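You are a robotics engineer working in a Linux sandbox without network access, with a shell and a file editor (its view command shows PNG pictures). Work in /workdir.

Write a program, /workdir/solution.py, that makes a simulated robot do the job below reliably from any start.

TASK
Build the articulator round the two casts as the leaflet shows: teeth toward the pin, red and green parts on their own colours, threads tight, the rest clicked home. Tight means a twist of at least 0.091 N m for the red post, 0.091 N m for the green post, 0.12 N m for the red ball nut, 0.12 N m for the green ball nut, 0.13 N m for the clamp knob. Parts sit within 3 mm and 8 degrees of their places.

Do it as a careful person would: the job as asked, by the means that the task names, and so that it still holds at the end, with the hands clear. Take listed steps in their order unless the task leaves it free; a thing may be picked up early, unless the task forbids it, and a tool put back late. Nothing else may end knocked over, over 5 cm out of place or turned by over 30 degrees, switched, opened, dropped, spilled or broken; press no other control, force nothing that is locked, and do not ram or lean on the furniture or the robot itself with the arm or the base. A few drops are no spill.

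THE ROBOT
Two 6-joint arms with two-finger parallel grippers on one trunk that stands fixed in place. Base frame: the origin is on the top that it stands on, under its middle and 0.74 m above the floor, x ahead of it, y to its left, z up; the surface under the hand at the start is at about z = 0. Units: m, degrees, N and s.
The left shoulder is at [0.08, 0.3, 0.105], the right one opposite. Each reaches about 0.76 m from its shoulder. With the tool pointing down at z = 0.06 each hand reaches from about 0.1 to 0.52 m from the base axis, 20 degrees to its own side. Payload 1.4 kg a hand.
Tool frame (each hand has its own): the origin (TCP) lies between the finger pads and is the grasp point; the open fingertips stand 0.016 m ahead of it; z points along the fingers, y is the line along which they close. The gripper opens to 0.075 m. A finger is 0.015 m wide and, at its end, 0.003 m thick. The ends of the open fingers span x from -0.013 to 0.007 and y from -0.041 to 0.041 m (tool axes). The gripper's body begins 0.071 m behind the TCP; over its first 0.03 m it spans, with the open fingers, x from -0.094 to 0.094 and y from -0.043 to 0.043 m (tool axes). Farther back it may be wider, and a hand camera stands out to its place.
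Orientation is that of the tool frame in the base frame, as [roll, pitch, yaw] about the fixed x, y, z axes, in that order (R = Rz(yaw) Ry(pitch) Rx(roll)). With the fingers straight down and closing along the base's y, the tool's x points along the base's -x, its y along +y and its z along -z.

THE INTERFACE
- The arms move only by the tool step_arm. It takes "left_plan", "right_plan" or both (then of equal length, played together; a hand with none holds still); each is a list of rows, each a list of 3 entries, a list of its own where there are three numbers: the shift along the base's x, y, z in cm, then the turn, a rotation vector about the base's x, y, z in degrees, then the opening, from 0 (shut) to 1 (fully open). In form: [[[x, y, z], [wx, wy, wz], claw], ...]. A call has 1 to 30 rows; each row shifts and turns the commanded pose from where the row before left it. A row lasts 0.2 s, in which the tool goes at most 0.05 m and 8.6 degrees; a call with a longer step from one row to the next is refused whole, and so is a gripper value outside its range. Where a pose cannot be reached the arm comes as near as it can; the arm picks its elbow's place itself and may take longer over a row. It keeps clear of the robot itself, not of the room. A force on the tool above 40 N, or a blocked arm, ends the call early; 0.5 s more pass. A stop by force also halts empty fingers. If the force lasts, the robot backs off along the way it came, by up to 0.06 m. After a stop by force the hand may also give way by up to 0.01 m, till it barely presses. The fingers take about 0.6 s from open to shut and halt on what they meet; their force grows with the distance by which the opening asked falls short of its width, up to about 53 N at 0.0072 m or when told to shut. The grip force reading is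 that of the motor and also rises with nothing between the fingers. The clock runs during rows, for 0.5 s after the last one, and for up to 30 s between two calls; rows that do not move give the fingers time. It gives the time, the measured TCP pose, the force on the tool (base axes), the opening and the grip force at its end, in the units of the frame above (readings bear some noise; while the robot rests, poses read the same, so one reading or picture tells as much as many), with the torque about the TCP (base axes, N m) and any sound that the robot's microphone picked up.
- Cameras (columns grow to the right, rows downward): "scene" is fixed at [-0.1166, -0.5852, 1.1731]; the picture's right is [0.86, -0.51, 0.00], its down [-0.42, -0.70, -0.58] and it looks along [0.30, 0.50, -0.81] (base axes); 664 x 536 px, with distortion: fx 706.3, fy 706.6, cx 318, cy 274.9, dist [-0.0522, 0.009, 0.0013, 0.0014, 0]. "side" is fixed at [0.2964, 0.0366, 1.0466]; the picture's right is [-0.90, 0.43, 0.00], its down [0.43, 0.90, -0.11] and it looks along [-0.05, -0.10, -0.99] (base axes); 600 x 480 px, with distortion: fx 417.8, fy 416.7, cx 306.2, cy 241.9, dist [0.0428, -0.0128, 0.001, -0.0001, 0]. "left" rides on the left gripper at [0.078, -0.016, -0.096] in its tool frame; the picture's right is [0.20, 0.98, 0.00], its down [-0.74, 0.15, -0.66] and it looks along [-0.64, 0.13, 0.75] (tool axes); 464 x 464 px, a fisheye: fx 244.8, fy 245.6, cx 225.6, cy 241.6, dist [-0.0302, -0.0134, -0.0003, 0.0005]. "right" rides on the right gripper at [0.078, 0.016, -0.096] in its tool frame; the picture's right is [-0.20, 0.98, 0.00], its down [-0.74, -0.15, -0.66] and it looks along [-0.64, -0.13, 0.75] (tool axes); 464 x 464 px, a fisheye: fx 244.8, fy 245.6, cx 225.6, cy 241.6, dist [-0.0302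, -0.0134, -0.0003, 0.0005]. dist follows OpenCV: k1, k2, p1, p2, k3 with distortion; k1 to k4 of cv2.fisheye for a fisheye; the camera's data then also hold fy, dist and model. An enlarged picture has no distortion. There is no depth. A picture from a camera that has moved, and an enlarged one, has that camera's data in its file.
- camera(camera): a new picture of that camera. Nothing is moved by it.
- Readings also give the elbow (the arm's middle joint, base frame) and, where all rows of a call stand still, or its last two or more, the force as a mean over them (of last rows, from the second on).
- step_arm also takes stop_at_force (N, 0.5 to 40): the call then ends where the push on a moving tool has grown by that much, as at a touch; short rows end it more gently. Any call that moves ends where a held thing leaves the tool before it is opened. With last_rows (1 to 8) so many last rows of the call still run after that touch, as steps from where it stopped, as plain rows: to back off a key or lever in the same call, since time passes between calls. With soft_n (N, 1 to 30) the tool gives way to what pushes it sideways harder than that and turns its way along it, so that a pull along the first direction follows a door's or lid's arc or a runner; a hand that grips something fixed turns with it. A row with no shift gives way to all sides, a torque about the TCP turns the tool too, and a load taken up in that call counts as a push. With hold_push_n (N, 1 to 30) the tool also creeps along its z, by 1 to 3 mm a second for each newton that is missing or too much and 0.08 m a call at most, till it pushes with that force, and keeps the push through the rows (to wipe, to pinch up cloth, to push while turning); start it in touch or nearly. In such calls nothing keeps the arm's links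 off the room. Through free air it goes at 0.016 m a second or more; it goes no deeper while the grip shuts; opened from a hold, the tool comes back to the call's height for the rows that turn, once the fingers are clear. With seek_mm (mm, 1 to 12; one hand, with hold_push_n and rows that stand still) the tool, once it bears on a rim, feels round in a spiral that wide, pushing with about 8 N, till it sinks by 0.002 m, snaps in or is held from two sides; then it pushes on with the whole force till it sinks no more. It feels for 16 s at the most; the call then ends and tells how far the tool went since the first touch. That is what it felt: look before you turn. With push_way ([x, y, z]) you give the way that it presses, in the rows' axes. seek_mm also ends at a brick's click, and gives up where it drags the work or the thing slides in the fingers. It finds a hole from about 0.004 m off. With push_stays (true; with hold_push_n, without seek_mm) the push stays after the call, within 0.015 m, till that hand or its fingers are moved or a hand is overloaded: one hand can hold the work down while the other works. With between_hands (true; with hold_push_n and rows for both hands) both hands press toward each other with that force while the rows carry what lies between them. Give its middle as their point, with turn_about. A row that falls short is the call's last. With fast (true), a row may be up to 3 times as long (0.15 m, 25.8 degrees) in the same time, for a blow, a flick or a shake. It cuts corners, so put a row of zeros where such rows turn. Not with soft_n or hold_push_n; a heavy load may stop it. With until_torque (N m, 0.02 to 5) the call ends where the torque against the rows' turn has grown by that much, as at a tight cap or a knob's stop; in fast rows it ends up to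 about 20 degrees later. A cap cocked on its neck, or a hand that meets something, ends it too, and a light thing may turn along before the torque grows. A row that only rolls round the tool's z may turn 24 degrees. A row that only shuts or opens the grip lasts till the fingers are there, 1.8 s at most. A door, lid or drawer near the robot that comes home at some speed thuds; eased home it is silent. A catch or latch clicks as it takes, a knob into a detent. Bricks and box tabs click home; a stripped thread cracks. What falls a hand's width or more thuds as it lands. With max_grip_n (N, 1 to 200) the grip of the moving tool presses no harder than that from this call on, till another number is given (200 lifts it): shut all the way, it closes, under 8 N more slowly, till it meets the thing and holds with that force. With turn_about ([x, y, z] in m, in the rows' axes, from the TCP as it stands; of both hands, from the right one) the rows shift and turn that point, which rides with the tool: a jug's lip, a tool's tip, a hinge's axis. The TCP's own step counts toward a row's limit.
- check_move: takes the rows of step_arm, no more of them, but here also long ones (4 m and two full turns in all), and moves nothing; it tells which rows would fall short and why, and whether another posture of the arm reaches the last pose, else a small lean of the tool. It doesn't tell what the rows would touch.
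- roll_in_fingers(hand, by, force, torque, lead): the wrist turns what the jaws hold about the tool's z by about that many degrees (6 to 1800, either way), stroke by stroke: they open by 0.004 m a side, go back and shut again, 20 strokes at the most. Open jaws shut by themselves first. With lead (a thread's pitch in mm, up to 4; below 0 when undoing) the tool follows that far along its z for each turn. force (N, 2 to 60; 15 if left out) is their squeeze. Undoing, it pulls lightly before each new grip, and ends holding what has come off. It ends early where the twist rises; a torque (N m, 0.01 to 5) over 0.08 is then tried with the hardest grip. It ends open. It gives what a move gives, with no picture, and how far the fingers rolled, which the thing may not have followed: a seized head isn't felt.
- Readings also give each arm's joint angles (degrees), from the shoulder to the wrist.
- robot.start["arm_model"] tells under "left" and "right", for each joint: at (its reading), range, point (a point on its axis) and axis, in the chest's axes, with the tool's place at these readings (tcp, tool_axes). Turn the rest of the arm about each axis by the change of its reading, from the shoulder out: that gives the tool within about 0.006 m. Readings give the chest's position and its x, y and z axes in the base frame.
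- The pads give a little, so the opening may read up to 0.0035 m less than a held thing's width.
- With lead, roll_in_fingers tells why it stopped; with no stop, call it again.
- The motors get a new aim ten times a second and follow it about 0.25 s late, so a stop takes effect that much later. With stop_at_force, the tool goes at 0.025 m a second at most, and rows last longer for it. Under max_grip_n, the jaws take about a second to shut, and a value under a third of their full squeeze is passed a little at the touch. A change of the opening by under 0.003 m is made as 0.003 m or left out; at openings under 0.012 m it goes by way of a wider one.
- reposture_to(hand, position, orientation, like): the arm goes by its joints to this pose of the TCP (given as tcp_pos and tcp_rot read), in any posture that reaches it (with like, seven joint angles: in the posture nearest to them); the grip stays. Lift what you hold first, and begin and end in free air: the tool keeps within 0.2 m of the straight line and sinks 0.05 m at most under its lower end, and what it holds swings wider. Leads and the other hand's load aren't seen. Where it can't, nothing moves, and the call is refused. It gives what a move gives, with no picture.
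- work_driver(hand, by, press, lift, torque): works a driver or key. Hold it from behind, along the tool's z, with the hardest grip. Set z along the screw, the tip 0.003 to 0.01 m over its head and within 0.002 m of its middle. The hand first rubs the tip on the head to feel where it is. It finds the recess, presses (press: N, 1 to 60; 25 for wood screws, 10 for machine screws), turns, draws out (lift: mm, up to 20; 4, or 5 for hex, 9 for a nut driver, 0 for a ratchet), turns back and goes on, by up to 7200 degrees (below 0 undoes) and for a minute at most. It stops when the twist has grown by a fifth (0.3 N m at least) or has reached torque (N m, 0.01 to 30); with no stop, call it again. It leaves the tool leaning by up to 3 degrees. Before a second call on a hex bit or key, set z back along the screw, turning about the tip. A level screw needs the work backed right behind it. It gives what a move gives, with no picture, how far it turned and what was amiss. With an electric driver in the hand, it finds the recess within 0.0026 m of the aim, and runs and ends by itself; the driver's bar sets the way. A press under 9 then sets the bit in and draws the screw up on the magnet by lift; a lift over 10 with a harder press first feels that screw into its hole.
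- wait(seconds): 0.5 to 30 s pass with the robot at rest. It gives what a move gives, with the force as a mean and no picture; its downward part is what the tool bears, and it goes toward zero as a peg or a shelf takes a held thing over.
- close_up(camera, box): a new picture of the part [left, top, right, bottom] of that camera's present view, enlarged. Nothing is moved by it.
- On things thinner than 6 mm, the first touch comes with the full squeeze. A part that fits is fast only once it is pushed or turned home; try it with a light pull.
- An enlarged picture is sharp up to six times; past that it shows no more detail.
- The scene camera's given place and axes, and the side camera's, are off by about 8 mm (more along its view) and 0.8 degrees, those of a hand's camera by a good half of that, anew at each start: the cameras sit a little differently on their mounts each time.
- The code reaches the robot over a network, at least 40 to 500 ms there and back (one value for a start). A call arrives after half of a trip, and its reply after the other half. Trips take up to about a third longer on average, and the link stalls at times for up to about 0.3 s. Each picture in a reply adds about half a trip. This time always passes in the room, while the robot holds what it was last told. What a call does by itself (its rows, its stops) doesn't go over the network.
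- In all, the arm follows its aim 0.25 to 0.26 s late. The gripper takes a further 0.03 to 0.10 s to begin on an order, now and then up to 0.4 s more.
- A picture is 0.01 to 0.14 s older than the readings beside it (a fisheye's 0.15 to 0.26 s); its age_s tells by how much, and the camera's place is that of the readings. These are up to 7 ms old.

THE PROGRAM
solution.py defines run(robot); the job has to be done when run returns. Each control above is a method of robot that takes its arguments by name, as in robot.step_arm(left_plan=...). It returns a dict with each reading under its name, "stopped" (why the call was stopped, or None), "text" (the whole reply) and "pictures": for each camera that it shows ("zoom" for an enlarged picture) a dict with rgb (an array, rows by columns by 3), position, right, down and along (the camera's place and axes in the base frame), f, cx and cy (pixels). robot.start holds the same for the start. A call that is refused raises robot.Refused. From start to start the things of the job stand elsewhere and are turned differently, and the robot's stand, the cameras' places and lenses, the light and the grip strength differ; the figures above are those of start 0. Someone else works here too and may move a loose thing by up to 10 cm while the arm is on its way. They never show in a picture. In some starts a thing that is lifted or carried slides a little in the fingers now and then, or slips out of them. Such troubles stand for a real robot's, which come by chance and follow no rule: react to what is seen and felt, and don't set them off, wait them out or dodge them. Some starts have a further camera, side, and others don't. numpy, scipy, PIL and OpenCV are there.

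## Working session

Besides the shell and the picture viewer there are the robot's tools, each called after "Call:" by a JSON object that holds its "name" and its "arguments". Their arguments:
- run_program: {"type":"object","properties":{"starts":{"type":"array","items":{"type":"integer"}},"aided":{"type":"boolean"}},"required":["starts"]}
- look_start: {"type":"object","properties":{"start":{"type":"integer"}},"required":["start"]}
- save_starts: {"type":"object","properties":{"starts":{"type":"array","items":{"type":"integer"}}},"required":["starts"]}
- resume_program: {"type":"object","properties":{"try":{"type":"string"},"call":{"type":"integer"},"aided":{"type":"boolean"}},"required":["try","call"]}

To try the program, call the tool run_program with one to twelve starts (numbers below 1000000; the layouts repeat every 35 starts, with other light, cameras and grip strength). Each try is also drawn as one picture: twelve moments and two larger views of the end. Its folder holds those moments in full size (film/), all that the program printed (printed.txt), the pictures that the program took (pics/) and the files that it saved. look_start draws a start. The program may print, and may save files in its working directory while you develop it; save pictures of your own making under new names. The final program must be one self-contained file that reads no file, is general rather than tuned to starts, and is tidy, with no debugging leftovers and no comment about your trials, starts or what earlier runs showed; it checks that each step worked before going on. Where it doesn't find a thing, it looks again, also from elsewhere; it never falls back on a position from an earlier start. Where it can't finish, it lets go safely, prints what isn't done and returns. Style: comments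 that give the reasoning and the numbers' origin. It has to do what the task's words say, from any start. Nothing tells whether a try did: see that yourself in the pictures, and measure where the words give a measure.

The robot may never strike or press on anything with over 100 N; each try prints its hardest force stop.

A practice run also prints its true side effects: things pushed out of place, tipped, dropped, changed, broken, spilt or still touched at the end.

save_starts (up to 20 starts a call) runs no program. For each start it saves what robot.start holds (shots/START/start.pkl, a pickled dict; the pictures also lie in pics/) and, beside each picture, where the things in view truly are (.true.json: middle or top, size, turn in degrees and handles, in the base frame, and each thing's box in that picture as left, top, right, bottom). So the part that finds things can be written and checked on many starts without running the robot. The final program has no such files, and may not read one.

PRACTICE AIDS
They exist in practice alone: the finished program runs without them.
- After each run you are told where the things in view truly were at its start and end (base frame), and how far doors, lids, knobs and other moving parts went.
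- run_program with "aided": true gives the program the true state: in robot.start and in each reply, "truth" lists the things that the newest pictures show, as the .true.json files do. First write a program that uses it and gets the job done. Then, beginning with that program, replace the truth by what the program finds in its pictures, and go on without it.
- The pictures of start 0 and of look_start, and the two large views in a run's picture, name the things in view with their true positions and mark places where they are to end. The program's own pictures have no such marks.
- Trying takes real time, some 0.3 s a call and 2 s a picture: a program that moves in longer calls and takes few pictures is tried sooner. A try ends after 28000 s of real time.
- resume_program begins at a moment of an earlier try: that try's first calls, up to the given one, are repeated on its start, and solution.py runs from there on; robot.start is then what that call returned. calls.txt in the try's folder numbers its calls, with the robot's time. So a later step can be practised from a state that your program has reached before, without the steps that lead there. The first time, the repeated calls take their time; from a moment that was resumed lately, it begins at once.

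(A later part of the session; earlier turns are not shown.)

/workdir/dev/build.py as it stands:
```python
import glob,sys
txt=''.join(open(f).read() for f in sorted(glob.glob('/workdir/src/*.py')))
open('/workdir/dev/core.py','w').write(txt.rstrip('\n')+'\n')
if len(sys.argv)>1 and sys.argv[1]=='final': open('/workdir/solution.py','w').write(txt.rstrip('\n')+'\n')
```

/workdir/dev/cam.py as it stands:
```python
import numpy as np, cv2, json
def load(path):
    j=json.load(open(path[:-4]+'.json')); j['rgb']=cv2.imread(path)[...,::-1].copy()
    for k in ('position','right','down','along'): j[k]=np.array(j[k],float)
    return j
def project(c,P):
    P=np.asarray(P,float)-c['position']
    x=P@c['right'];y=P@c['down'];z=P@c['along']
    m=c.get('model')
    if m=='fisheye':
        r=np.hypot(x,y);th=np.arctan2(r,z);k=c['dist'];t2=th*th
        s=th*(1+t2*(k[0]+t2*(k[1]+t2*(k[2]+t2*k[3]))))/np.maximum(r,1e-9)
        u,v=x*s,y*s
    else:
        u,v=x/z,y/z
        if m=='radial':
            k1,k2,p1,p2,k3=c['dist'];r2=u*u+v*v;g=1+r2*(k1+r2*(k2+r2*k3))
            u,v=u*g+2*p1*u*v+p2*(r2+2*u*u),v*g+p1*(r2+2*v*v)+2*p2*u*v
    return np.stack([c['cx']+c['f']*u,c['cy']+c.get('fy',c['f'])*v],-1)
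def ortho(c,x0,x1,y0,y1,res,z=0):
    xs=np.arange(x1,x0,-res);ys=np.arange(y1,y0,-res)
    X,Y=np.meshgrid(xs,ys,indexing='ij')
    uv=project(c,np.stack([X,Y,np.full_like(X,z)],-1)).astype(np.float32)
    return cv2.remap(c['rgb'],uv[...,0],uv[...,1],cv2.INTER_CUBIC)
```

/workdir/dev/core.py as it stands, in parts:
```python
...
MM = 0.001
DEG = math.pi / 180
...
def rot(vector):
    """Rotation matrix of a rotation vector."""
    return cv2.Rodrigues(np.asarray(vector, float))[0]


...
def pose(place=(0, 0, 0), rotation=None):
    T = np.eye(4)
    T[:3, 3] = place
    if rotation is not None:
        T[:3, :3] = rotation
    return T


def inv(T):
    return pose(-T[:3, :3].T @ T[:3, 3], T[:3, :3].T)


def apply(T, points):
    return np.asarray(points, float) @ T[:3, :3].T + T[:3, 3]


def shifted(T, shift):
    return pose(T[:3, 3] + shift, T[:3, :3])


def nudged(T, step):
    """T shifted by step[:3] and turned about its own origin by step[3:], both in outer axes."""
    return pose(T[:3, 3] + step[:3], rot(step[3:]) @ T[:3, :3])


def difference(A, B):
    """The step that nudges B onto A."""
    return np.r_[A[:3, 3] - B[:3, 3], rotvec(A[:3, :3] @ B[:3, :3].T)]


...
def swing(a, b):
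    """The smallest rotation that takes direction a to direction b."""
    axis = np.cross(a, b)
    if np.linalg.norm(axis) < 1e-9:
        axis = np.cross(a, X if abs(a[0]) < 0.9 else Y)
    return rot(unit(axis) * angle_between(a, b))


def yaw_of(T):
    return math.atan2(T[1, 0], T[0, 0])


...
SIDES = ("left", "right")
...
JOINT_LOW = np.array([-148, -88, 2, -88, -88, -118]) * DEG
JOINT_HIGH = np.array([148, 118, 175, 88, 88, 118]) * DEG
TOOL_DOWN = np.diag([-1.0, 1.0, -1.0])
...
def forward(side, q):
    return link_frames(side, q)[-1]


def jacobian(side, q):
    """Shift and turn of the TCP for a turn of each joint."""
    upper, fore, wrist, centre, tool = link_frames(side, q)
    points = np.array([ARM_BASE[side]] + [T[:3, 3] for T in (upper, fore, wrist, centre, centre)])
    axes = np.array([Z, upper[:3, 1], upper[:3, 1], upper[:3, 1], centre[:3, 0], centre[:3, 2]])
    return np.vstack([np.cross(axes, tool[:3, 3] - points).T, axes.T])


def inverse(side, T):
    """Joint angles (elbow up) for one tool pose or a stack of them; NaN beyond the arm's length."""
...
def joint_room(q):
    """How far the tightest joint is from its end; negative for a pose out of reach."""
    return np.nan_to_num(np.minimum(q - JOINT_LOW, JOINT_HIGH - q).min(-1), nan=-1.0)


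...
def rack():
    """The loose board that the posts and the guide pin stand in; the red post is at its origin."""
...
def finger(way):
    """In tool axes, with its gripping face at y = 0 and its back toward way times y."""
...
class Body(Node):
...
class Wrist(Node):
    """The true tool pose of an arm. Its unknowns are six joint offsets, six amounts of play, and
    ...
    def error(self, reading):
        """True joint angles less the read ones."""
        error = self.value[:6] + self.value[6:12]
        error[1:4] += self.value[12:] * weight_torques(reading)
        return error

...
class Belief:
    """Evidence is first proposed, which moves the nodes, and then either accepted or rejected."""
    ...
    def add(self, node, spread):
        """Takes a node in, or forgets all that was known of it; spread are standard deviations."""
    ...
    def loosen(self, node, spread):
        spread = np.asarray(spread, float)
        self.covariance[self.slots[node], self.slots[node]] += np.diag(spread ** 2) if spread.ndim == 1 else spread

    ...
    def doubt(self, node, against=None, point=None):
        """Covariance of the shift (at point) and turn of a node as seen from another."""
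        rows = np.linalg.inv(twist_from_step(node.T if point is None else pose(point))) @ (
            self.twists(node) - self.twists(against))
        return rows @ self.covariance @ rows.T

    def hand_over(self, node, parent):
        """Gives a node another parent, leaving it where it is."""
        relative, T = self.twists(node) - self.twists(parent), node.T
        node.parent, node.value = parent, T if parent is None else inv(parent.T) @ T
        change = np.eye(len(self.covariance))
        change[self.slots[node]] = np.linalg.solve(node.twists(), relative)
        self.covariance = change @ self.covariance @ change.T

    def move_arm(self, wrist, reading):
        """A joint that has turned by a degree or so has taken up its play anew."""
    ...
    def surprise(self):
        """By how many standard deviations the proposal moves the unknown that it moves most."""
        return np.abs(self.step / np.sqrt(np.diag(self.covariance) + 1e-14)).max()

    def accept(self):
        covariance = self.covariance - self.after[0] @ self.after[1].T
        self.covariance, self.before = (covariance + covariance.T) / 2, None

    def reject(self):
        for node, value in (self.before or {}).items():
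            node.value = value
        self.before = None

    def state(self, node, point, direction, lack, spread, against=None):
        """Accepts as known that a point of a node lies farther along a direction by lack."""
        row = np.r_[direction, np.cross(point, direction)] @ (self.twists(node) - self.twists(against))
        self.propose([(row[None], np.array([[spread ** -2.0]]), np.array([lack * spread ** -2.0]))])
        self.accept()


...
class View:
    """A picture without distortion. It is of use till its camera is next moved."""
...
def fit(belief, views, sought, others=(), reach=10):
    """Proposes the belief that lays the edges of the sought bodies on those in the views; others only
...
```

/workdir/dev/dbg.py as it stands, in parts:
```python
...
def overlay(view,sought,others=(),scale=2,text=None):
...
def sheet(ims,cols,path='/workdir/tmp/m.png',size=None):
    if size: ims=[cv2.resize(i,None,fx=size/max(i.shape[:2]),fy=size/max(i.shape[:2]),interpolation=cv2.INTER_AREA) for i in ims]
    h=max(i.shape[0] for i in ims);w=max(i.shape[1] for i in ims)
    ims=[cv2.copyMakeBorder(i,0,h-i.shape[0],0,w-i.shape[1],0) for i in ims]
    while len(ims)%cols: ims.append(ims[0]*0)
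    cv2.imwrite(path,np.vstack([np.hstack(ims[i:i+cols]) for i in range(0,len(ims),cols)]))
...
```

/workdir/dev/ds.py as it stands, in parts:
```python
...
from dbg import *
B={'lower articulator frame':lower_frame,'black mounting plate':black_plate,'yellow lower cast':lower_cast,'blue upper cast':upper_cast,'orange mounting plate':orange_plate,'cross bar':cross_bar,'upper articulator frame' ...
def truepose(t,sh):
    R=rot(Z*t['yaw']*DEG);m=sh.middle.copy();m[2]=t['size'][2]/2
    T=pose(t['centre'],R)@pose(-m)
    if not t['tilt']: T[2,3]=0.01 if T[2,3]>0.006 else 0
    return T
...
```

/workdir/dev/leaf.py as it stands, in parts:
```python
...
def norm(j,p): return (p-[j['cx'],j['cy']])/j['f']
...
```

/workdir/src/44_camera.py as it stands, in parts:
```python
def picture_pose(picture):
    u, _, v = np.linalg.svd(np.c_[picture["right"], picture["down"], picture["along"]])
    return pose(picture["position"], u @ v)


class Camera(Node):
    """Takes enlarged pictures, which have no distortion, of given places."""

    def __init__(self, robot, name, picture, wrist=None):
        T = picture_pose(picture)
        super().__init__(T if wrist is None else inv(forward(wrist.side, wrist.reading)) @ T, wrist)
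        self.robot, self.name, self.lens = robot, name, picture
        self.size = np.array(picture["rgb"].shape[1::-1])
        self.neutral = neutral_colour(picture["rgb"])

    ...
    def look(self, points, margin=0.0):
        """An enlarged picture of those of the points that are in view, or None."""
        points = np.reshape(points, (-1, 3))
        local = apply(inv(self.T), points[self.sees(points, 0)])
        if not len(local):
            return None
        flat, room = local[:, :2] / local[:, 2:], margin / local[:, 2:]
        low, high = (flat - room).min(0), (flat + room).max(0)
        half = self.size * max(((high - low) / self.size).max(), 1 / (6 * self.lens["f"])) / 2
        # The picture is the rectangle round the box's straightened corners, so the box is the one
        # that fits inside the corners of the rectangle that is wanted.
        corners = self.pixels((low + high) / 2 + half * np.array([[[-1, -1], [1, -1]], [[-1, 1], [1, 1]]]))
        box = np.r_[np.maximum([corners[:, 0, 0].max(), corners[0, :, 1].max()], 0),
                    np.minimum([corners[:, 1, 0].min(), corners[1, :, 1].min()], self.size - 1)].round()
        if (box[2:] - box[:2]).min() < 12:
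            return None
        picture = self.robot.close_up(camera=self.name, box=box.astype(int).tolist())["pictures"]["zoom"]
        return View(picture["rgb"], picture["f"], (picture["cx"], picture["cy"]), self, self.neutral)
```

```bash
cd /workdir && python3 - <<'E'
s=open('src/44_camera.py').read()
s=s.replace('''    def __init__(self, robot, name, picture, wrist=None):
        T = picture_pose(picture)
        super().__init__(T if wrist is None else inv(forward(wrist.side, wrist.reading)) @ T, wrist)
        self.robot, self.name, self.lens = robot, name, picture
''','''    def __init__(self, robot, belief, name, wrist=None):
        picture = robot.start["pictures"][name]
        T = picture_pose(picture)
        super().__init__(T if wrist is None else inv(forward(name, wrist.reading)) @ T, wrist)
        self.robot, self.belief, self.name, self.lens, self.given = robot, belief, name, picture, self.value
        # The task puts a fixed camera 8 mm and 0.8 degrees off, and a hand's by a good half of that.
        belief.add(self, np.repeat([8 * MM, 0.8 * DEG], 3) * (1.0 if wrist is None else 0.6))
''')
s=s.replace('''        return View(picture["rgb"]''','''        if self.parent is not None:                     # the arm creeps, and the picture has the newest reading
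            self.belief.move_arm(self.parent, inverse(self.name, picture_pose(picture) @ inv(self.given)))
        return View(picture["rgb"]''')
open('src/44_camera.py','w').write(s)
E
cat > src/50_arm.py <<'E'


# ======================================================================================
# Moving an arm. Joint angles are true ones, as believed, unless they are called readings.
# ======================================================================================

FULL_OPENING = 0.075
# A sliding joint trails its aim by this much, as logged over many free moves (give or take 0.2 degrees).
LAG = np.array([0.4, 0.85, 1.0, 0.82, 0.84, 1.0]) * DEG


def read_pose(reply, side):
    return pose(reply[side + "_tcp_pos"], Rotation.from_euler("xyz", reply[side + "_tcp_rot"], degrees=True).as_matrix())


def joint_line(a, b, step=2 * DEG):
    return np.linspace(a, b, 2 + int(np.abs(b - a).max() / step))


class Arm:
    def __init__(self, robot, belief, side):
        self.robot, self.belief, self.side = robot, belief, side
        self.aim = read_pose(robot.start, side)         # the commanded pose, which the rows count from
        self.wrist = Wrist(side, inverse(side, self.aim))
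        belief.add(self.wrist, Wrist.SPREAD)
        self.camera = Camera(robot, belief, side, self.wrist)
        self.fingers = [Body(finger(way), np.eye(4), self.wrist) for way in (-1, 1)]
        self.opening, self.load = FULL_OPENING, None
        self.note(robot.start)

    def note(self, reply):
        self.reply, self.width = reply, reply[self.side + "_gripper_width"]
        self.force = np.array(reply[self.side + "_wrist_force"])
        self.belief.move_arm(self.wrist, inverse(self.side, read_pose(reply, self.side)))
        for body, way in zip(self.fingers, (-1, 1)):
            body.value = pose(Y * way * self.width / 2)

    def reading_for(self, q):
        return q - self.wrist.error(q - self.wrist.error(q))

    def send(self, aims, **options):
        """Plays one row for each of the joint aims. Tells whether all of them were carried out."""
        rows = []
        for q in aims:
            T = forward(self.side, np.clip(q, JOINT_LOW, JOINT_HIGH))
            step = difference(T, self.aim)
            count = 1 + int(max(np.linalg.norm(step[:3]) / 0.048, np.linalg.norm(step[3:]) / (8.4 * DEG)))
            rows += [[(step[:3] * 100 / count).tolist(), (step[3:] / DEG / count).tolist(),
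                      self.opening / FULL_OPENING]] * count
            self.aim = T
        for first in range(0, len(rows), 30):
            self.note(self.robot.step_arm(**{self.side + "_plan": rows[first:first + 30]}, **options))
            if self.reply["stopped"] or "out of reach" in self.reply["text"]:
                return False
        return True

    def follow(self, path, speed=0.04, **options):
        """Moves along a dense joint path, speed metres a row at most and gently at both ends."""
        readings = np.array([self.wrist.reading] + [self.reading_for(q) for q in path[1:]])
        poses = [forward(self.side, q) for q in readings]
        steps = np.array([difference(b, a) for a, b in zip(poses, poses[1:])])
        lengths = np.maximum(np.linalg.norm(steps[:, :3], axis=1), 0.3 * np.linalg.norm(steps[:, 3:], axis=1)) + 1e-9
        gone = np.cumsum(lengths) - lengths / 2
        rows = np.r_[0, np.cumsum(lengths / np.minimum(speed, 0.004 + 0.7 * np.minimum(gone, lengths.sum() - gone)))]
        times = np.linspace(0, rows[-1], 2 + int(rows[-1]))
        readings = np.stack([np.interp(times, rows, column) for column in readings.T], 1)
        aims, way = [], np.zeros(6)
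        for before, after in zip(readings, readings[1:]):
            way = np.where(np.abs(after - before) > 0.02 * DEG, np.sign(after - before), way)
            aims.append(after + LAG * way)
        return self.send(aims + aims[-1:], **options)

    def line_to(self, T):
        """The joint path that takes the tool straight to T."""
        start = self.wrist.T
        step = difference(T, start)
        count = 2 + int(max(np.linalg.norm(step[:3]) / (3 * MM), np.linalg.norm(step[3:]) / (2 * DEG)))
        return inverse(self.side, np.array([nudged(start, step * share) for share in np.linspace(0, 1, count)]))

    def creep(self, turns):
        """Turns joints by small angles, watching the readings; the others are left at rest."""
        goal = self.wrist.reading + turns
        for _ in range(6):
            miss = (goal - self.wrist.reading) * (turns != 0)
            way = np.sign(miss) * (np.abs(miss) > 0.05 * DEG)
            lead = inverse(self.side, self.aim) - self.wrist.reading
            if not way.any():
                break
            # A joint that is already being dragged the right way follows further; any other is led
            # a little short, since taking an overshoot back is the harder thing.
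            lead = np.where(lead * way > 0.6 * LAG, lead + 0.03 * DEG * way, 0.75 * LAG * way)
            self.send([self.wrist.reading + (lead + miss) * (way != 0)] * 2)
        self.relax()

    def relax(self):
        self.send([self.wrist.reading])

    def set_grip(self, opening, **options):
        self.opening = min(opening, FULL_OPENING)
        return self.send([inverse(self.side, self.aim)], **options)
E
python3 dev/build.py
cat > dev/exp.py <<'E'
from ds import *
import cam as C,time
np.set_printoptions(precision=1,suppress=True,linewidth=200)
def down(p,yaw=0,tilt=0): return pose(p,rot(Z*yaw*DEG)@TOOL_DOWN@rot(Y*tilt*DEG))
def extra(r):
    for l in r['text'].split('\n'):
        if not any(l.startswith(x) for x in('clock','left_','right_','chest')) and 'joints allow' not in l: print('   >>',l[:400])
class Exp:
    def __init__(s,robot):
        s.robot=robot;s.b=Belief();s.arms={k:Arm(robot,s.b,k) for k in SIDES};s.parts={};s.n=0;s.ims=[]
        for t in robot.start['truth']:
            n=t['name']
            if n in s.parts: n+='2'
            sh=B[t['name']]();b=Body(sh,truepose(t,sh));s.parts[n]=b;s.b.add(b,[.002,.002,.0001,.002,.002,.02])
        t=[t for t in robot.start['truth'] if t['name']=='red post'][0];g=s.parts['guide pin'].T[:3,3]-s.parts['red post'].T[:3,3]
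        r=Body(rack(),pose([*t['centre'][:2],0],rot(Z*math.atan2(g[1],g[0]))));s.parts['rack']=r;s.b.add(r,[.002,.002,.0001,.002,.002,.02])
        s.F=s.parts['lower articulator frame']
    def bodies(s): return list(s.parts.values())+[f for a in s.arms.values() for f in a.fingers]
    def see(s,a,sought,pts=None,margin=0.012,keep=False):
        if pts is None: pts=np.vstack([apply(b.T,b.shape.hull) for b in sought])
        v=a.camera.look(pts,margin)
        if v is None: print('not in view');return
        r=fit(s.b,[v],sought,s.bodies());su=s.b.surprise()
        print('  see',[('%.2f/%d'%x) for x in r.values()],'su %.1f'%su)
        if keep: s.ims.append(overlay(v,sought,s.bodies(),1))
        if min(x[0] for x in r.values())>0.25: s.b.accept()
        else: s.b.reject();print('  REJECT')
    def fingers(s,a):
        s.see(a,a.fingers,apply(a.wrist.T,[[0.0065,k*(a.width/2+d),z] for k in(-1,1) for d,z in((0,.016),(.016,-.035))]))
    def go(s,a,T,line=True,**k):
        q=inverse(a.side,T);assert joint_room(q)>0,q/DEG
        if not a.follow(a.line_to(T) if line else joint_line(a.wrist.q,q),**k): extra(a.reply)
        s.show(a,'go',T)
    def show(s,a,tag,T=None):
        t=a.wrist.T;print(tag,'t=%.0f'%a.reply['clock'],'p',t[:3,3]/MM,'' if T is None else 'err %s %s'%(difference(t,T)[:3]/MM,difference(t,T)[3:]/DEG),'F',a.force,'w %.1f'%(a.width/MM))
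    def grab(s,a,b,**k):
        a.set_grip(0,**k);s.b.hand_over(b,a.wrist);s.b.loosen(b,[.001,.003,.0007,.03,.02,.03]);a.load=b
        m=apply(b.T,[0,0,apply(inv(b.T),a.wrist.T[:3,3])[2]]);y=a.wrist.T[:3,1]
        s.b.state(b,m,y,(a.wrist.T[:3,3]-m)@y,.0005,a.wrist);s.show(a,'grab')
    def drop(s,a,w,parent=None):
        a.set_grip(w);s.b.hand_over(a.load,parent);a.load=None
    def truth(s,name):
        for c in('side','scene'):
            for t in s.robot.camera(camera=c)['truth']:
                if t['name']==name: print('  TRUE',name,np.array(t['centre'])*1000,t['yaw'],t['tilt'],np.array(t['foot_top_z'])*1000);return t
    def snap(s,p,r=0.05,cam='scene'):
        c=s.robot.start['pictures'][cam];u=C.project(c,np.array(p));h=r*c['f']/np.linalg.norm(np.array(p)-c['position'])
        s.ims.append(s.robot.close_up(camera=cam,box=[int(u[0]-h),int(u[1]-h),int(u[0]+h),int(u[1]+h)])['pictures']['zoom']['rgb'][...,::-1])
    def solve(s,a,point,goal,turn=None):
        J=jacobian(a.side,a.wrist.q);Jp=J[:3]+np.cross(J[3:].T,point-a.wrist.T[:3,3]).T
        cols=[1,3,4]+([5] if turn is not None else []);A=Jp[:,cols];y=goal-point
        if turn is not None: A=np.vstack([A,J[5,cols]]);y=np.r_[y,turn]
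        d=np.zeros(6);d[cols]=np.linalg.solve(A,y);return d
    def save(s):
        if s.ims: sheet(s.ims,4,'sheet.png',size=400)
E
sed -i 's/lambda \*\*k:post(RED,\*\*k)/lambda **k:post(RED)/' dev/ds.py
cat > solution.py <<'E'
import sys; sys.path.insert(0,'/workdir/dev')
from exp import *
def run(robot):
  e=Exp(robot)
  try:
    a=e.arms['right'];F=e.F;P=e.parts['red post']
    e.go(a,down([.25,-.12,.15],30),False);e.fingers(a);e.see(a,[F]);e.see(a,[e.parts['rack'],P,e.parts['green post']])
    a.set_grip(.03);p=P.T[:3,3]
    e.go(a,down([p[0],p[1],0.12],30));e.see(a,[P,e.parts['green post']],keep=True);p=P.T[:3,3]
    e.go(a,down([p[0],p[1],0.06],30),speed=.012);e.see(a,[P])
    print('post in tool',apply(inv(a.wrist.T),apply(P.T,[0,0,.05]))/MM)
    d=e.solve(a,a.wrist.T[:3,3],apply(P.T,[0,0,.05]));print(d/DEG);d[1]=0;a.creep(d);e.show(a,'crept')
    e.grab(a,P);e.go(a,shifted(a.wrist.T,Z*.04),speed=.012);e.see(a,[P],keep=True);print('post in tool',apply(P.value,[0,0,.05])/MM,P.value[:3,2]/DEG)
    S=F.T@pose([-.05,.056,.027]);R=down([0,0,0],45)[:3,:3];R=swing(R@P.value[:3,2],Z)@R
    T=pose(S[:3,3]-R@P.value[:3,3],R)
    e.go(a,shifted(T,Z*.025));e.see(a,[F]);e.go(a,shifted(T,Z*.006),speed=.008)
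    for i in range(3):
        S=F.T@pose([-.05,.056,.027])
        e.see(a,[P,F],np.r_[apply(P.T,P.shape.hull),[S[:3,3]]],0.02,keep=i>0);S=F.T@pose([-.05,.056,.027])
        d=e.solve(a,P.T[:3,3],S[:3,3]);print('rel',(P.T[:3,3]-S[:3,3])/MM,'tilt',P.T[:3,2]/DEG,'d',(d/DEG).round(2).tolist(),'doubt',np.sqrt(np.diag(e.b.doubt(P,F)))[:3]/MM*10)
        if abs(d[3:]).max()<0.1*DEG or i==2: break
        d[1]=0;a.creep(d)
    e.snap(S[:3,3]);e.truth('red post')
    k=d[1]/(P.T[2,3]-S[2,3]);q=a.wrist.reading.copy()
    for depth in (0.002,0.005,0.009):
        qq=q.copy();qq[1]+=d[1]+depth*k+LAG[1];a.send(np.linspace(inverse('right',a.aim),qq,5)[1:]);e.show(a,'down');extra(a.reply);e.truth('red post')
    e.snap(S[:3,3])
    for i in range(2):
        a.note(robot.roll_in_fingers(hand='right',by=1800,lead=1.0,torque=0.11));e.show(a,'roll');extra(a.reply);e.truth('red post');e.truth('lower articulator frame');e.snap(S[:3,3])
  finally: e.save()
E
```

```text
(no output)
```

Call:
{"name": "run_program", "arguments": {"starts": [20], "aided": true}}

```text
start 20: the program ran to its end; ended at 204 s after 52 calls; force stops 0; side effects: none; picture: runs/014_start20/film.png
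truly, at the start (base frame, m): lower articulator frame middle [0.218, -0.023, 0.014], turned -98.0 degrees; black mounting plate middle [0.148, 0.153, 0.007], turned 148.0 degrees; yellow lower cast middle [-0.014, 0.152, 0.017], turned -15.0 degrees; blue upper cast middle [0.24, -0.185, 0.021], turned 109.0 degrees; orange mounting plate middle [0.054, -0.137, 0.015], turned 156.0 degrees; cross bar middle [0.405, -0.06, 0.004], turned -12.0 degrees; upper articulator frame middle [0.337, 0.158, 0.01], turned -6.0 degrees; guide pin middle [0.364, -0.304, 0.061], turned -90.0 degrees; pin table middle [0.393, -0.031, 0.005], turned -119.0 degrees; red post middle [0.364, -0.136, 0.05], turned -90.0 degrees; green post middle [0.364, -0.178, 0.05], turned -90.0 degrees; red ball nut middle [0.459, -0.264, 0.009], turned 139.0 degrees; green ball nut middle [0.436, -0.171, 0.009], turned -177.0 degrees; clamp knob middle [0.151, -0.251, 0.007], turned 129.0 degrees; joint cap middle [0.238, -0.259, 0.006], turned 161.0 degrees; joint cap middle [0.406, -0.101, 0.006], turned 59.0 degrees
truly, at the end (base frame, m): lower articulator frame middle [0.219, -0.022, 0.014], turned -98.0 degrees; black mounting plate middle [0.148, 0.153, 0.007], turned 148.0 degrees; yellow lower cast middle [-0.014, 0.152, 0.017], turned -15.0 degrees; blue upper cast middle [0.24, -0.185, 0.021], turned 109.0 degrees; orange mounting plate middle [0.054, -0.137, 0.015], turned 156.0 degrees; cross bar middle [0.405, -0.06, 0.004], turned -12.0 degrees; upper articulator frame middle [0.337, 0.158, 0.01], turned -6.0 degrees; guide pin middle [0.364, -0.304, 0.061], turned -90.0 degrees; pin table middle [0.393, -0.031, 0.005], turned -119.0 degrees; red post middle [0.287, 0.019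, 0.059], turned -140.0 degrees; green post middle [0.365, -0.178, 0.05], turned -90.0 degrees; red ball nut middle [0.459, -0.264, 0.009], turned 139.0 degrees; green ball nut middle [0.436, -0.171, 0.009], turned -177.0 degrees; clamp knob middle [0.151, -0.251, 0.007], turned 129.0 degrees; joint cap middle [0.238, -0.259, 0.006], turned 161.0 degrees; joint cap middle [0.406, -0.101, 0.006], turned 59.0 degrees
go t=3 p [ 247.8 -122.   148. ] err [-2.2 -2.  -2. ] [-0.8  0.9 -0.4] F [7.6 3.6 3.1] w 75.0
  see ['0.67/88', '0.89/96'] su 1.2
  see ['0.67/401'] su 1.1
  see ['0.71/271', '0.79/77', '0.62/15'] su 2.1
go t=7 p [ 364.3 -135.4  120.8] err [0.5 1.1 0.8] [ 0.5 -0.4  0.4] F [-9.3 -3.9 -3.1] w 29.7
  see ['0.58/176', '0.42/182'] su 2.4
go t=9 p [ 361.4 -138.5   60.2] err [-0.5 -1.1  0.2] [-0.  -0.   0.1] F [-1.1  1.4  3.3] w 29.7
  see ['0.55/207'] su 0.8
post in tool [-0.9 -0.2  1.4]
[ 0.   0.2  0.  -0.2  0.1  0. ]
crept t=16 p [ 361.9 -136.6   61.5]  F [-1.4 -0.6 -0.2] w 29.7
grab t=17 p [ 362.  -136.6   61.5]  F [-1.7 -0.6  0.4] w 14.5
go t=19 p [ 361.9 -136.8   98.6] err [-0.1 -0.3 -2.9] [-0.3  0.5 -0. ] F [-2.5 -1.  -3.3] w 14.5
  see ['0.58/167'] su 0.8
post in tool [ 1.1 -0.1  0.7] [  0.1  -0.3 -57.3]
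go t=21 p [285.8  19.7 104.3] err [ 0.4 -0.2  1.6] [ 0.2 -0.5 -0.4] F [ -7.4 -10.8  -5.3] w 14.5
  see ['0.73/410'] su 2.1
go t=23 p [285.4  19.9  80.8] err [-0.1  0.1 -2.9] [-0.2  0.2 -0.3] F [7.8 5.8 2.1] w 14.5
  see ['0.55/144', '0.66/122'] su 1.9
rel [ 2.9 -2.3  3. ] tilt [ 0.3  0.6 57.3] d [0.0, 0.46, 0.0, -0.14, -0.99, 0.0] doubt [2.4 1.8 4.8]
  see ['0.53/146', '0.66/117'] su 0.7
rel [-0.2  0.4  3.4] tilt [ 0.9 -0.1 57.3] d [0.0, 0.52, 0.0, -0.09, 0.11, 0.0] doubt [2.2 1.7 4.6]
  see ['0.54/147', '0.66/119'] su 0.6
rel [-0.1  0.5  3.5] tilt [ 0.8 -0.1 57.3] d [0.0, 0.53, 0.0, -0.08, 0.1, 0.0] doubt [2.1 1.5 4.3]
  TRUE red post [286.  20.  68.] -76.0 1 [ 28. 108.]
down t=35 p [283.4  19.4  76.9]  F [-3.9 -4.9 -0.8] w 14.5
  TRUE red post [286.  19.  64.] -76.0 2 [ 24. 104.]
down t=36 p [283.3  19.3  74.2]  F [-3.6 -2.4  1.1] w 14.5
  TRUE red post [286.  19.  62.] -76.0 2 [ 22. 101.]
down t=38 p [283.3  19.   72. ]  F [-2.2 -3.1  2.1] w 14.5
  TRUE red post [286.  19.  60.] -76.0 0 [20. 99.]
roll t=130 p [285.7  22.4  40.7]  F [1.9 2.4 2.5] w 75.0
   >> fingers rolled: 61.0
   >> strokes: 4
  TRUE red post [286.  19.  59.] -138.0 0 [20. 99.]
  TRUE lower articulator frame [219. -22.  14.] -98.0 0 [ 0. 27.]
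roll t=204 p [284.3  20.4  38.7]  F [-0.6  0.2 -0.1] w 75.0
   >> fingers rolled: 3.0
   >> strokes: 3
  TRUE red post [287.  19.  59.] -140.0 0 [20. 99.]
  TRUE lower articulator frame [219. -22.  14.] -98.0 0 [ 0. 27.]
```

View /workdir/runs/014_start20/sheet.png

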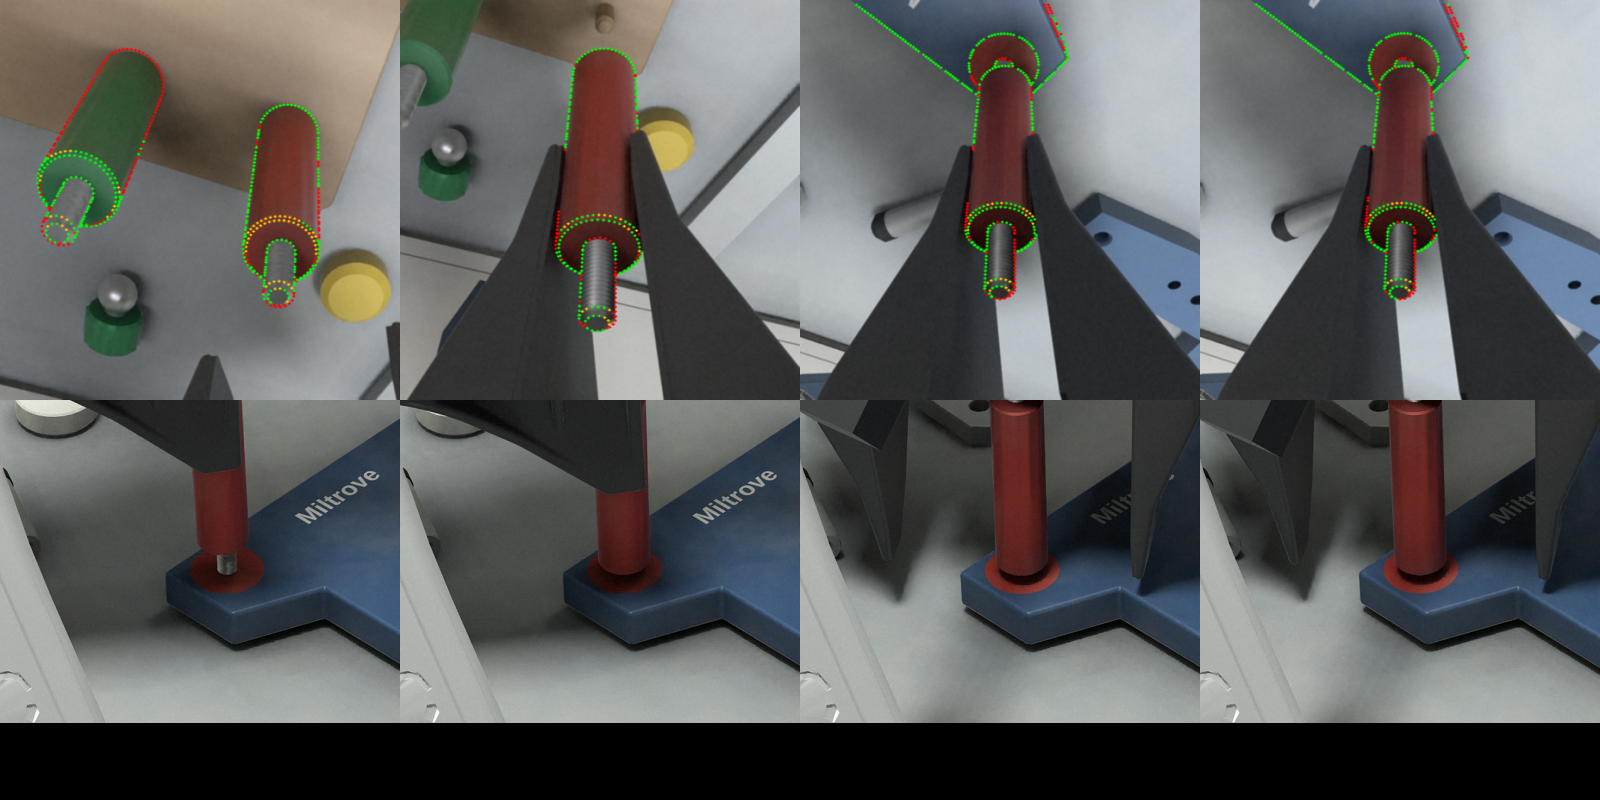

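```bash
cd /workdir && python3 - <<'E'
s=open('solution.py').read()
a=s.index("    for i in range(2):\n        a.note(robot.roll")
s=s[:a]+'''    def arc(deg,dz=0,axis=None):
        T=a.wrist.T;c=axis;n=int(abs(deg)/2)+2
        return inverse(a.side,np.array([pose(c+Z*dz*u,rot(-Z*deg*DEG*u))@pose(-c)@T for u in np.linspace(0,1,n)]))
    t0=time.time();z0=a.wrist.T[2,3]
    for i in range(10):
        if i:
            a.set_grip(.028);c=P.T[:3,3].copy();t=a.wrist.T[:3,3]
            sweep=-100-a.wrist.q[5]/DEG;pa=arc(sweep,0,t)
            e.go(a,pose([c[0],c[1],z0],down([0,0,0],yaw_of(forward(a.side,pa[-1]))/DEG+180)[:3,:3]),line=True) if False else None
            T1=pose([c[0],c[1],z0],down([0,0,0],yaw_of(forward(a.side,pa[-1]))/DEG+180)[:3,:3]);dd=difference(T1,forward(a.side,pa[-1]))
            a.follow(inverse(a.side,np.array([nudged(forward(a.side,q),dd*u) for q,u in zip(pa,np.linspace(0,1,len(pa)))])))
            e.see(a,[P,F],np.r_[apply(P.T,P.shape.hull),[S[:3,3]]],0.02);print('post in tool',apply(inv(a.wrist.T),apply(P.T,[0,0,.05]))/MM,'gap %.2f'%(P.T[2,3]/MM-15.5))
            a.set_grip(0,max_grip_n=15)
        else: e.b.hand_over(P,F);P.value=pose([-.05,.056,.02]);e.b.add(P,[.0002,.0002,.002,.01,.01,.01])
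        sweep=95-a.wrist.q[5]/DEG
        a.follow(arc(sweep,-.001,a.wrist.T[:3,3]*0+P.T[:3,3]));e.show(a,'turn %.0f'%sweep);extra(a.reply)
        print('   M',a.reply['right_torque'],'lead',((inverse('right',a.aim)-a.wrist.reading)/DEG).round(2).tolist(),'g',a.reply['right_grip_force'])
        r=robot.camera(camera='scene')['truth'];print('   TRUE',[(t['centre'],t['yaw'],t['tilt']) for t in r if t['name'] in('red post','lower articulator frame')])
        e.b.loosen(F,[.002,.002,0,0,0,.02]);e.b.loosen(P,[0,0,.001,0,0,0])
    print('real',time.time()-t0);e.snap(S[:3,3])
  finally: e.save()
'''
open('solution.py','w').write(s)
E
```

```text
(no output)
```

Call:
{"name": "run_program", "arguments": {"starts": [20], "aided": true}}

```text
start 20: the program ran to its end; ended at 182 s after 100 calls; force stops 0; side effects: none; picture: runs/015_start20/film.png
truly, at the start (base frame, m): lower articulator frame middle [0.218, -0.023, 0.014], turned -98.0 degrees; black mounting plate middle [0.148, 0.153, 0.007], turned 148.0 degrees; yellow lower cast middle [-0.014, 0.152, 0.017], turned -15.0 degrees; blue upper cast middle [0.24, -0.185, 0.021], turned 109.0 degrees; orange mounting plate middle [0.054, -0.137, 0.015], turned 156.0 degrees; cross bar middle [0.405, -0.06, 0.004], turned -12.0 degrees; upper articulator frame middle [0.337, 0.158, 0.01], turned -6.0 degrees; guide pin middle [0.364, -0.304, 0.061], turned -90.0 degrees; pin table middle [0.393, -0.031, 0.005], turned -119.0 degrees; red post middle [0.364, -0.136, 0.05], turned -90.0 degrees; green post middle [0.364, -0.178, 0.05], turned -90.0 degrees; red ball nut middle [0.459, -0.264, 0.009], turned 139.0 degrees; green ball nut middle [0.436, -0.171, 0.009], turned -177.0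 degrees; clamp knob middle [0.151, -0.251, 0.007], turned 129.0 degrees; joint cap middle [0.238, -0.259, 0.006], turned 161.0 degrees; joint cap middle [0.406, -0.101, 0.006], turned 59.0 degrees
truly, at the end (base frame, m): lower articulator frame middle [0.219, -0.022, 0.014], turned -98.0 degrees; black mounting plate middle [0.148, 0.153, 0.007], turned 148.0 degrees; yellow lower cast middle [-0.014, 0.152, 0.017], turned -15.0 degrees; blue upper cast middle [0.24, -0.185, 0.021], turned 109.0 degrees; orange mounting plate middle [0.054, -0.137, 0.015], turned 156.0 degrees; cross bar middle [0.405, -0.06, 0.004], turned -12.0 degrees; upper articulator frame middle [0.337, 0.158, 0.01], turned -6.0 degrees; guide pin middle [0.364, -0.304, 0.061], turned -90.0 degrees; pin table middle [0.393, -0.031, 0.005], turned -119.0 degrees; red post middle [0.286, 0.019, 0.056], turned -69.0 degrees; green post middle [0.364, -0.178, 0.05], turned -90.0 degrees; red ball nut middle [0.459, -0.264, 0.009], turned 139.0 degrees; green ball nut middle [0.436, -0.171, 0.009], turned -177.0 degrees; clamp knob middle [0.151, -0.251, 0.007], turned 129.0 degrees; joint cap middle [0.238, -0.259, 0.006], turned 161.0 degrees; joint cap middle [0.406, -0.101, 0.006], turned 59.0 degrees
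 12.0, 0)]
  see ['0.51/176', '0.74/159'] su 1.1
post in tool [-2.1 -0.2  1.9] gap 4.95
turn 183 t=73 p [281.8  19.4  71.5]  F [5.3 4.3 3.7] w 15.2
   M [0.2, -0.05, 0.11] lead [-0.19, -1.01, 1.07, -1.9, -0.01, 1.89] g 10.5
   TRUE [([0.219, -0.022, 0.014], -98.0, 0), ([0.286, 0.019, 0.058], -169.0, 0)]
  see ['0.54/174', '0.73/161'] su 0.9
post in tool [-1.5  0.1  2.5] gap 4.60
turn 183 t=88 p [282.3  19.2  71.2]  F [5.6 4.5 3.5] w 15.2
   M [0.22, -0.04, 0.11] lead [-0.07, -0.91, 0.98, -1.75, 0.14, 1.84] g 9.7
   TRUE [([0.219, -0.022, 0.014], -98.0, 0), ([0.286, 0.019, 0.058], 10.0, 0)]
  see ['0.52/174', '0.74/160'] su 0.7
post in tool [-1.2  0.   3. ] gap 4.26
turn 182 t=104 p [282.6  19.1  71.8]  F [4.1 5.4 4.4] w 15.0
   M [0.24, -0.03, 0.12] lead [-0.08, -0.99, 1.17, -1.94, 0.06, 1.74] g 14.3
   TRUE [([0.219, -0.022, 0.014], -98.0, 0), ([0.286, 0.019, 0.057], -170.0, 0)]
  see ['0.51/172', '0.75/160'] su 0.9
post in tool [-1.2  1.   2.5] gap 3.85
turn 182 t=120 p [282.7  19.2  71.2]  F [5.6 5.  4.6] w 15.2
   M [0.15, 0.06, 0.13] lead [-0.1, -0.89, 0.98, -1.82, -0.0, 1.58] g 10.9
   TRUE [([0.219, -0.022, 0.014], -98.0, 0), ([0.286, 0.019, 0.057], 10.0, 0)]
  see ['0.50/173', '0.73/161'] su 0.8
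post in tool [-0.8  1.8  4.2] gap 3.40
turn 182 t=136 p [282.9  19.   71.1]  F [4.4 5.4 3.7] w 15.2
   M [0.19, -0.05, 0.16] lead [-0.13, -1.07, 1.27, -2.02, 0.04, 1.76] g 10.4
   TRUE [([0.219, -0.022, 0.014], -98.0, 0), ([0.287, 0.019, 0.056], -170.0, 0)]
  see ['0.53/170', '0.73/161'] su 0.5
post in tool [-1.3  1.8  4.3] gap 3.00
turn 182 t=152 p [282.4  19.7  71.6]  F [6.  5.6 4. ] w 15.2
   M [0.14, 0.03, 0.09] lead [-0.15, -0.98, 1.22, -1.87, 0.05, 1.4] g 9.5
   TRUE [([0.219, -0.022, 0.014], -98.0, 0), ([0.287, 0.019, 0.056], 10.0, 0)]
  see ['0.49/168', '0.74/160'] su 0.7
post in tool [-2.1  1.3  4.7] gap 2.48
turn 182 t=167 p [280.   21.   70.3]  F [5.  5.6 3.3] w 15.4
   M [0.09, -0.01, 0.18] lead [-0.22, -1.16, 1.11, -1.99, 0.59, 2.03] g 12.4
   TRUE [([0.219, -0.022, 0.014], -98.0, 0), ([0.287, 0.019, 0.056], -69.0, 0)]
  see ['0.52/169', '0.73/164'] su 0.4
post in tool [-2.1  1.4  5.7] gap 2.29
turn 183 t=181 p [293.7  26.4  67.2]  F [-2.5 -4.4 -2.1] w 0.7
   >> stopped in row 19 (right hand): the held thing left the tool; the commanded pose is now the measured one
   M [-0.01, -0.04, -0.08] lead [-2.9, -9.76, 14.0, -3.21, 0.11, 58.83] g 0.0
   TRUE [([0.219, -0.022, 0.014], -98.0, 0), ([0.286, 0.019, 0.056], -69.0, 0)]
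real 128.04591512680054
```

```bash
cd /workdir && tail -n +27 $(ls -d runs/* | tail -1)/printed.txt | grep -v "see \[" | head -22
```

```text
  TRUE red post [288.  20.  66.] -77.0 3 [ 26. 106.]
down t=35 p [283.9  18.6  80.3]  F [-3.9 -4.1  0.5] w 14.5
  TRUE red post [286.  19.  60.] -79.0 0 [20. 99.]
down t=36 p [283.9  18.8  80. ]  F [-2.9 -2.6  3.1] w 14.5
  TRUE red post [286.  19.  60.] -79.0 0 [20. 99.]
turn 86 t=41 p [284.8  17.8  81. ]  F [6.1 5.6 4.3] w 14.5
   M [0.17, -0.06, 0.09] lead [-0.18, -0.71, 1.19, -0.66, 1.11, 1.48] g 57.2
   TRUE [([0.219, -0.022, 0.014], -98.0, 0), ([0.286, 0.019, 0.059], -164.0, 0)]
post in tool [-6.1 -4.4  0.2] gap 5.19
turn 182 t=57 p [279.2  21.2  70. ]  F [5.4 4.7 3.7] w 15.2
   M [0.05, 0.03, 0.15] lead [-0.19, -0.72, 0.72, -1.49, -0.1, 1.26] g 12.7
   TRUE [([0.219, -0.022, 0.014], -98.0, 0), ([0.286, 0.019, 0.059], 12.0, 0)]
post in tool [-2.1 -0.2  1.9] gap 4.95
turn 183 t=73 p [281.8  19.4  71.5]  F [5.3 4.3 3.7] w 15.2
   M [0.2, -0.05, 0.11] lead [-0.19, -1.01, 1.07, -1.9, -0.01, 1.89] g 10.5
   TRUE [([0.219, -0.022, 0.014], -98.0, 0), ([0.286, 0.019, 0.058], -169.0, 0)]
post in tool [-1.5  0.1  2.5] gap 4.60
turn 183 t=88 p [282.3  19.2  71.2]  F [5.6 4.5 3.5] w 15.2
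   M [0.22, -0.04, 0.11] lead [-0.07, -0.91, 0.98, -1.75, 0.14, 1.84] g 9.7
   TRUE [([0.219, -0.022, 0.014], -98.0, 0), ([0.286, 0.019, 0.058], 10.0, 0)]
post in tool [-1.2  0.   3. ] gap 4.26
turn 182 t=104 p [282.6  19.1  71.8]  F [4.1 5.4 4.4] w 15.0
```

```bash
cd /workdir && python3 - <<'E'
s=open('solution.py').read()
a=s.index("    def arc(deg")
s=s[:a]+'''    def tr():
        r=robot.camera(camera='scene')['truth'];return [(np.array(t['centre'])*1000,t['yaw']) for t in r if t['name'] in('red post','lower articulator frame')]
    def lead(): return ((inverse('right',a.aim)-a.wrist.reading)/DEG).round(2).tolist()
    e.b.hand_over(P,F);P.value=pose([-.05,.056,.02]);e.b.add(P,[.0001,.0001,.001,.002,.002,.01])
    a.set_grip(.03);e.see(a,[P,F],np.r_[apply(P.T,P.shape.hull),[S[:3,3]]],0.02)
    c=P.T[:3,3]+Z*.052;yaws=np.arange(-200,260,2.);Q=inverse('right',np.array([down(c,y)@pose([.002,0,0]) for y in yaws]))
    k=np.nanargmin(abs(Q[:,5])+abs(yaws-45)*.001);ys=lambda j:np.interp(-j,-Q[k-55:k+55,5]/DEG,yaws[k-55:k+55]);y0,y1=ys(-95),ys(95);print(y0,y1)
    def aims(ya,yb,n):
        R=np.array([a.reading_for(q) for q in inverse('right',np.array([down(c,y)@pose([.002,0,0]) for y in np.linspace(ya,yb,n+1)]))])
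        return R[1:]+LAG*np.sign(np.diff(R,axis=0))
    def play(parts,**k):
        rows=[]
        for qs,o in parts:
            for q in qs:
                T=forward('right',q);d=difference(T,a.aim);a.aim=T;rows.append([(d[:3]*100).tolist(),(d[3:]/DEG).tolist(),o/.075])
        t0=time.time();c0=a.reply['clock'];a.opening=o;a.note(robot.step_arm(right_plan=rows,fast=True,**k));print('  real %.1f sim %.1f'%(time.time()-t0,a.reply['clock']-c0),end=' ');extra(a.reply)
    a.follow(inverse('right',np.array([down(c,y)@pose([.002,0,0]) for y in np.linspace(45,y0,40)])))
    for i in range(7):
        f,b=aims(y0,y1,12),aims(y1,y0,10);here=inverse('right',a.aim)
        play([([here]*3,0.008),(list(f)+[f[-1]],0.008),([f[-1]]*2,.03),(b,.03)]);c[2]-=.0005
        e.see(a,[P,F],np.r_[apply(P.T,P.shape.hull),[S[:3,3]]],0.02);print('post in tool',apply(inv(a.wrist.T),apply(P.T,[0,0,.05]))/MM,'gap %.2f'%(P.value[2,3]/MM-16),tr());e.b.loosen(P,[0,0,.001,0,0,0]);e.b.loosen(F,[.001,.001,0,0,0,.01])
    a.set_grip(0);y=y0
    for i in range(22):
        st=15 if i<1 or abs(a.reply['right_torque'][2])<0.25 else 3
        play([(aims(y,y-st,3),0)]);y-=st;print('%.0f'%(y0-y),'M',a.reply['right_torque'],'F',a.force,lead(),tr())
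        if a.reply['stopped'] or y<y1: break
    a.set_grip(.04);e.go(a,down([.2,-.13,.13],30),False);e.go(a,down([.2,-.13,.05],30))
    q=a.wrist.reading;r=robot.reposture_to(hand='right',position=a.reply['right_tcp_pos'],orientation=a.reply['right_tcp_rot']);extra(r);c0=a.reply['clock'];a.aim=read_pose(a.reply,'right');a.note(r);print('reposture',a.reply['clock']-c0,(a.wrist.reading-q)/DEG,a.force,a.reply['right_torque'])
    a.set_grip(0);e.go(a,down([.2,-.13,.02],30),speed=.01);L=[]
    for dz in list(np.arange(-1,-40,-4))+list(np.arange(-32,4,8)):
        a.send([a.reading_for(inverse('right',down([.2,-.13,.016+dz*MM],30)))]*3);print(dz,a.wrist.T[:3,3]/MM,a.reply['right_mean force'],a.reply['right_torque'],lead());L.append((inverse('right',a.aim),a.wrist.reading,a.reply['right_mean force'],a.reply['right_torque']))
        if a.reply['stopped'] or a.force[2]>32: break
    pickle.dump(L,open('press.pkl','wb'))
  finally: e.save()
'''
open('solution.py','w').write(s)
E
```

```text
(no output)
```

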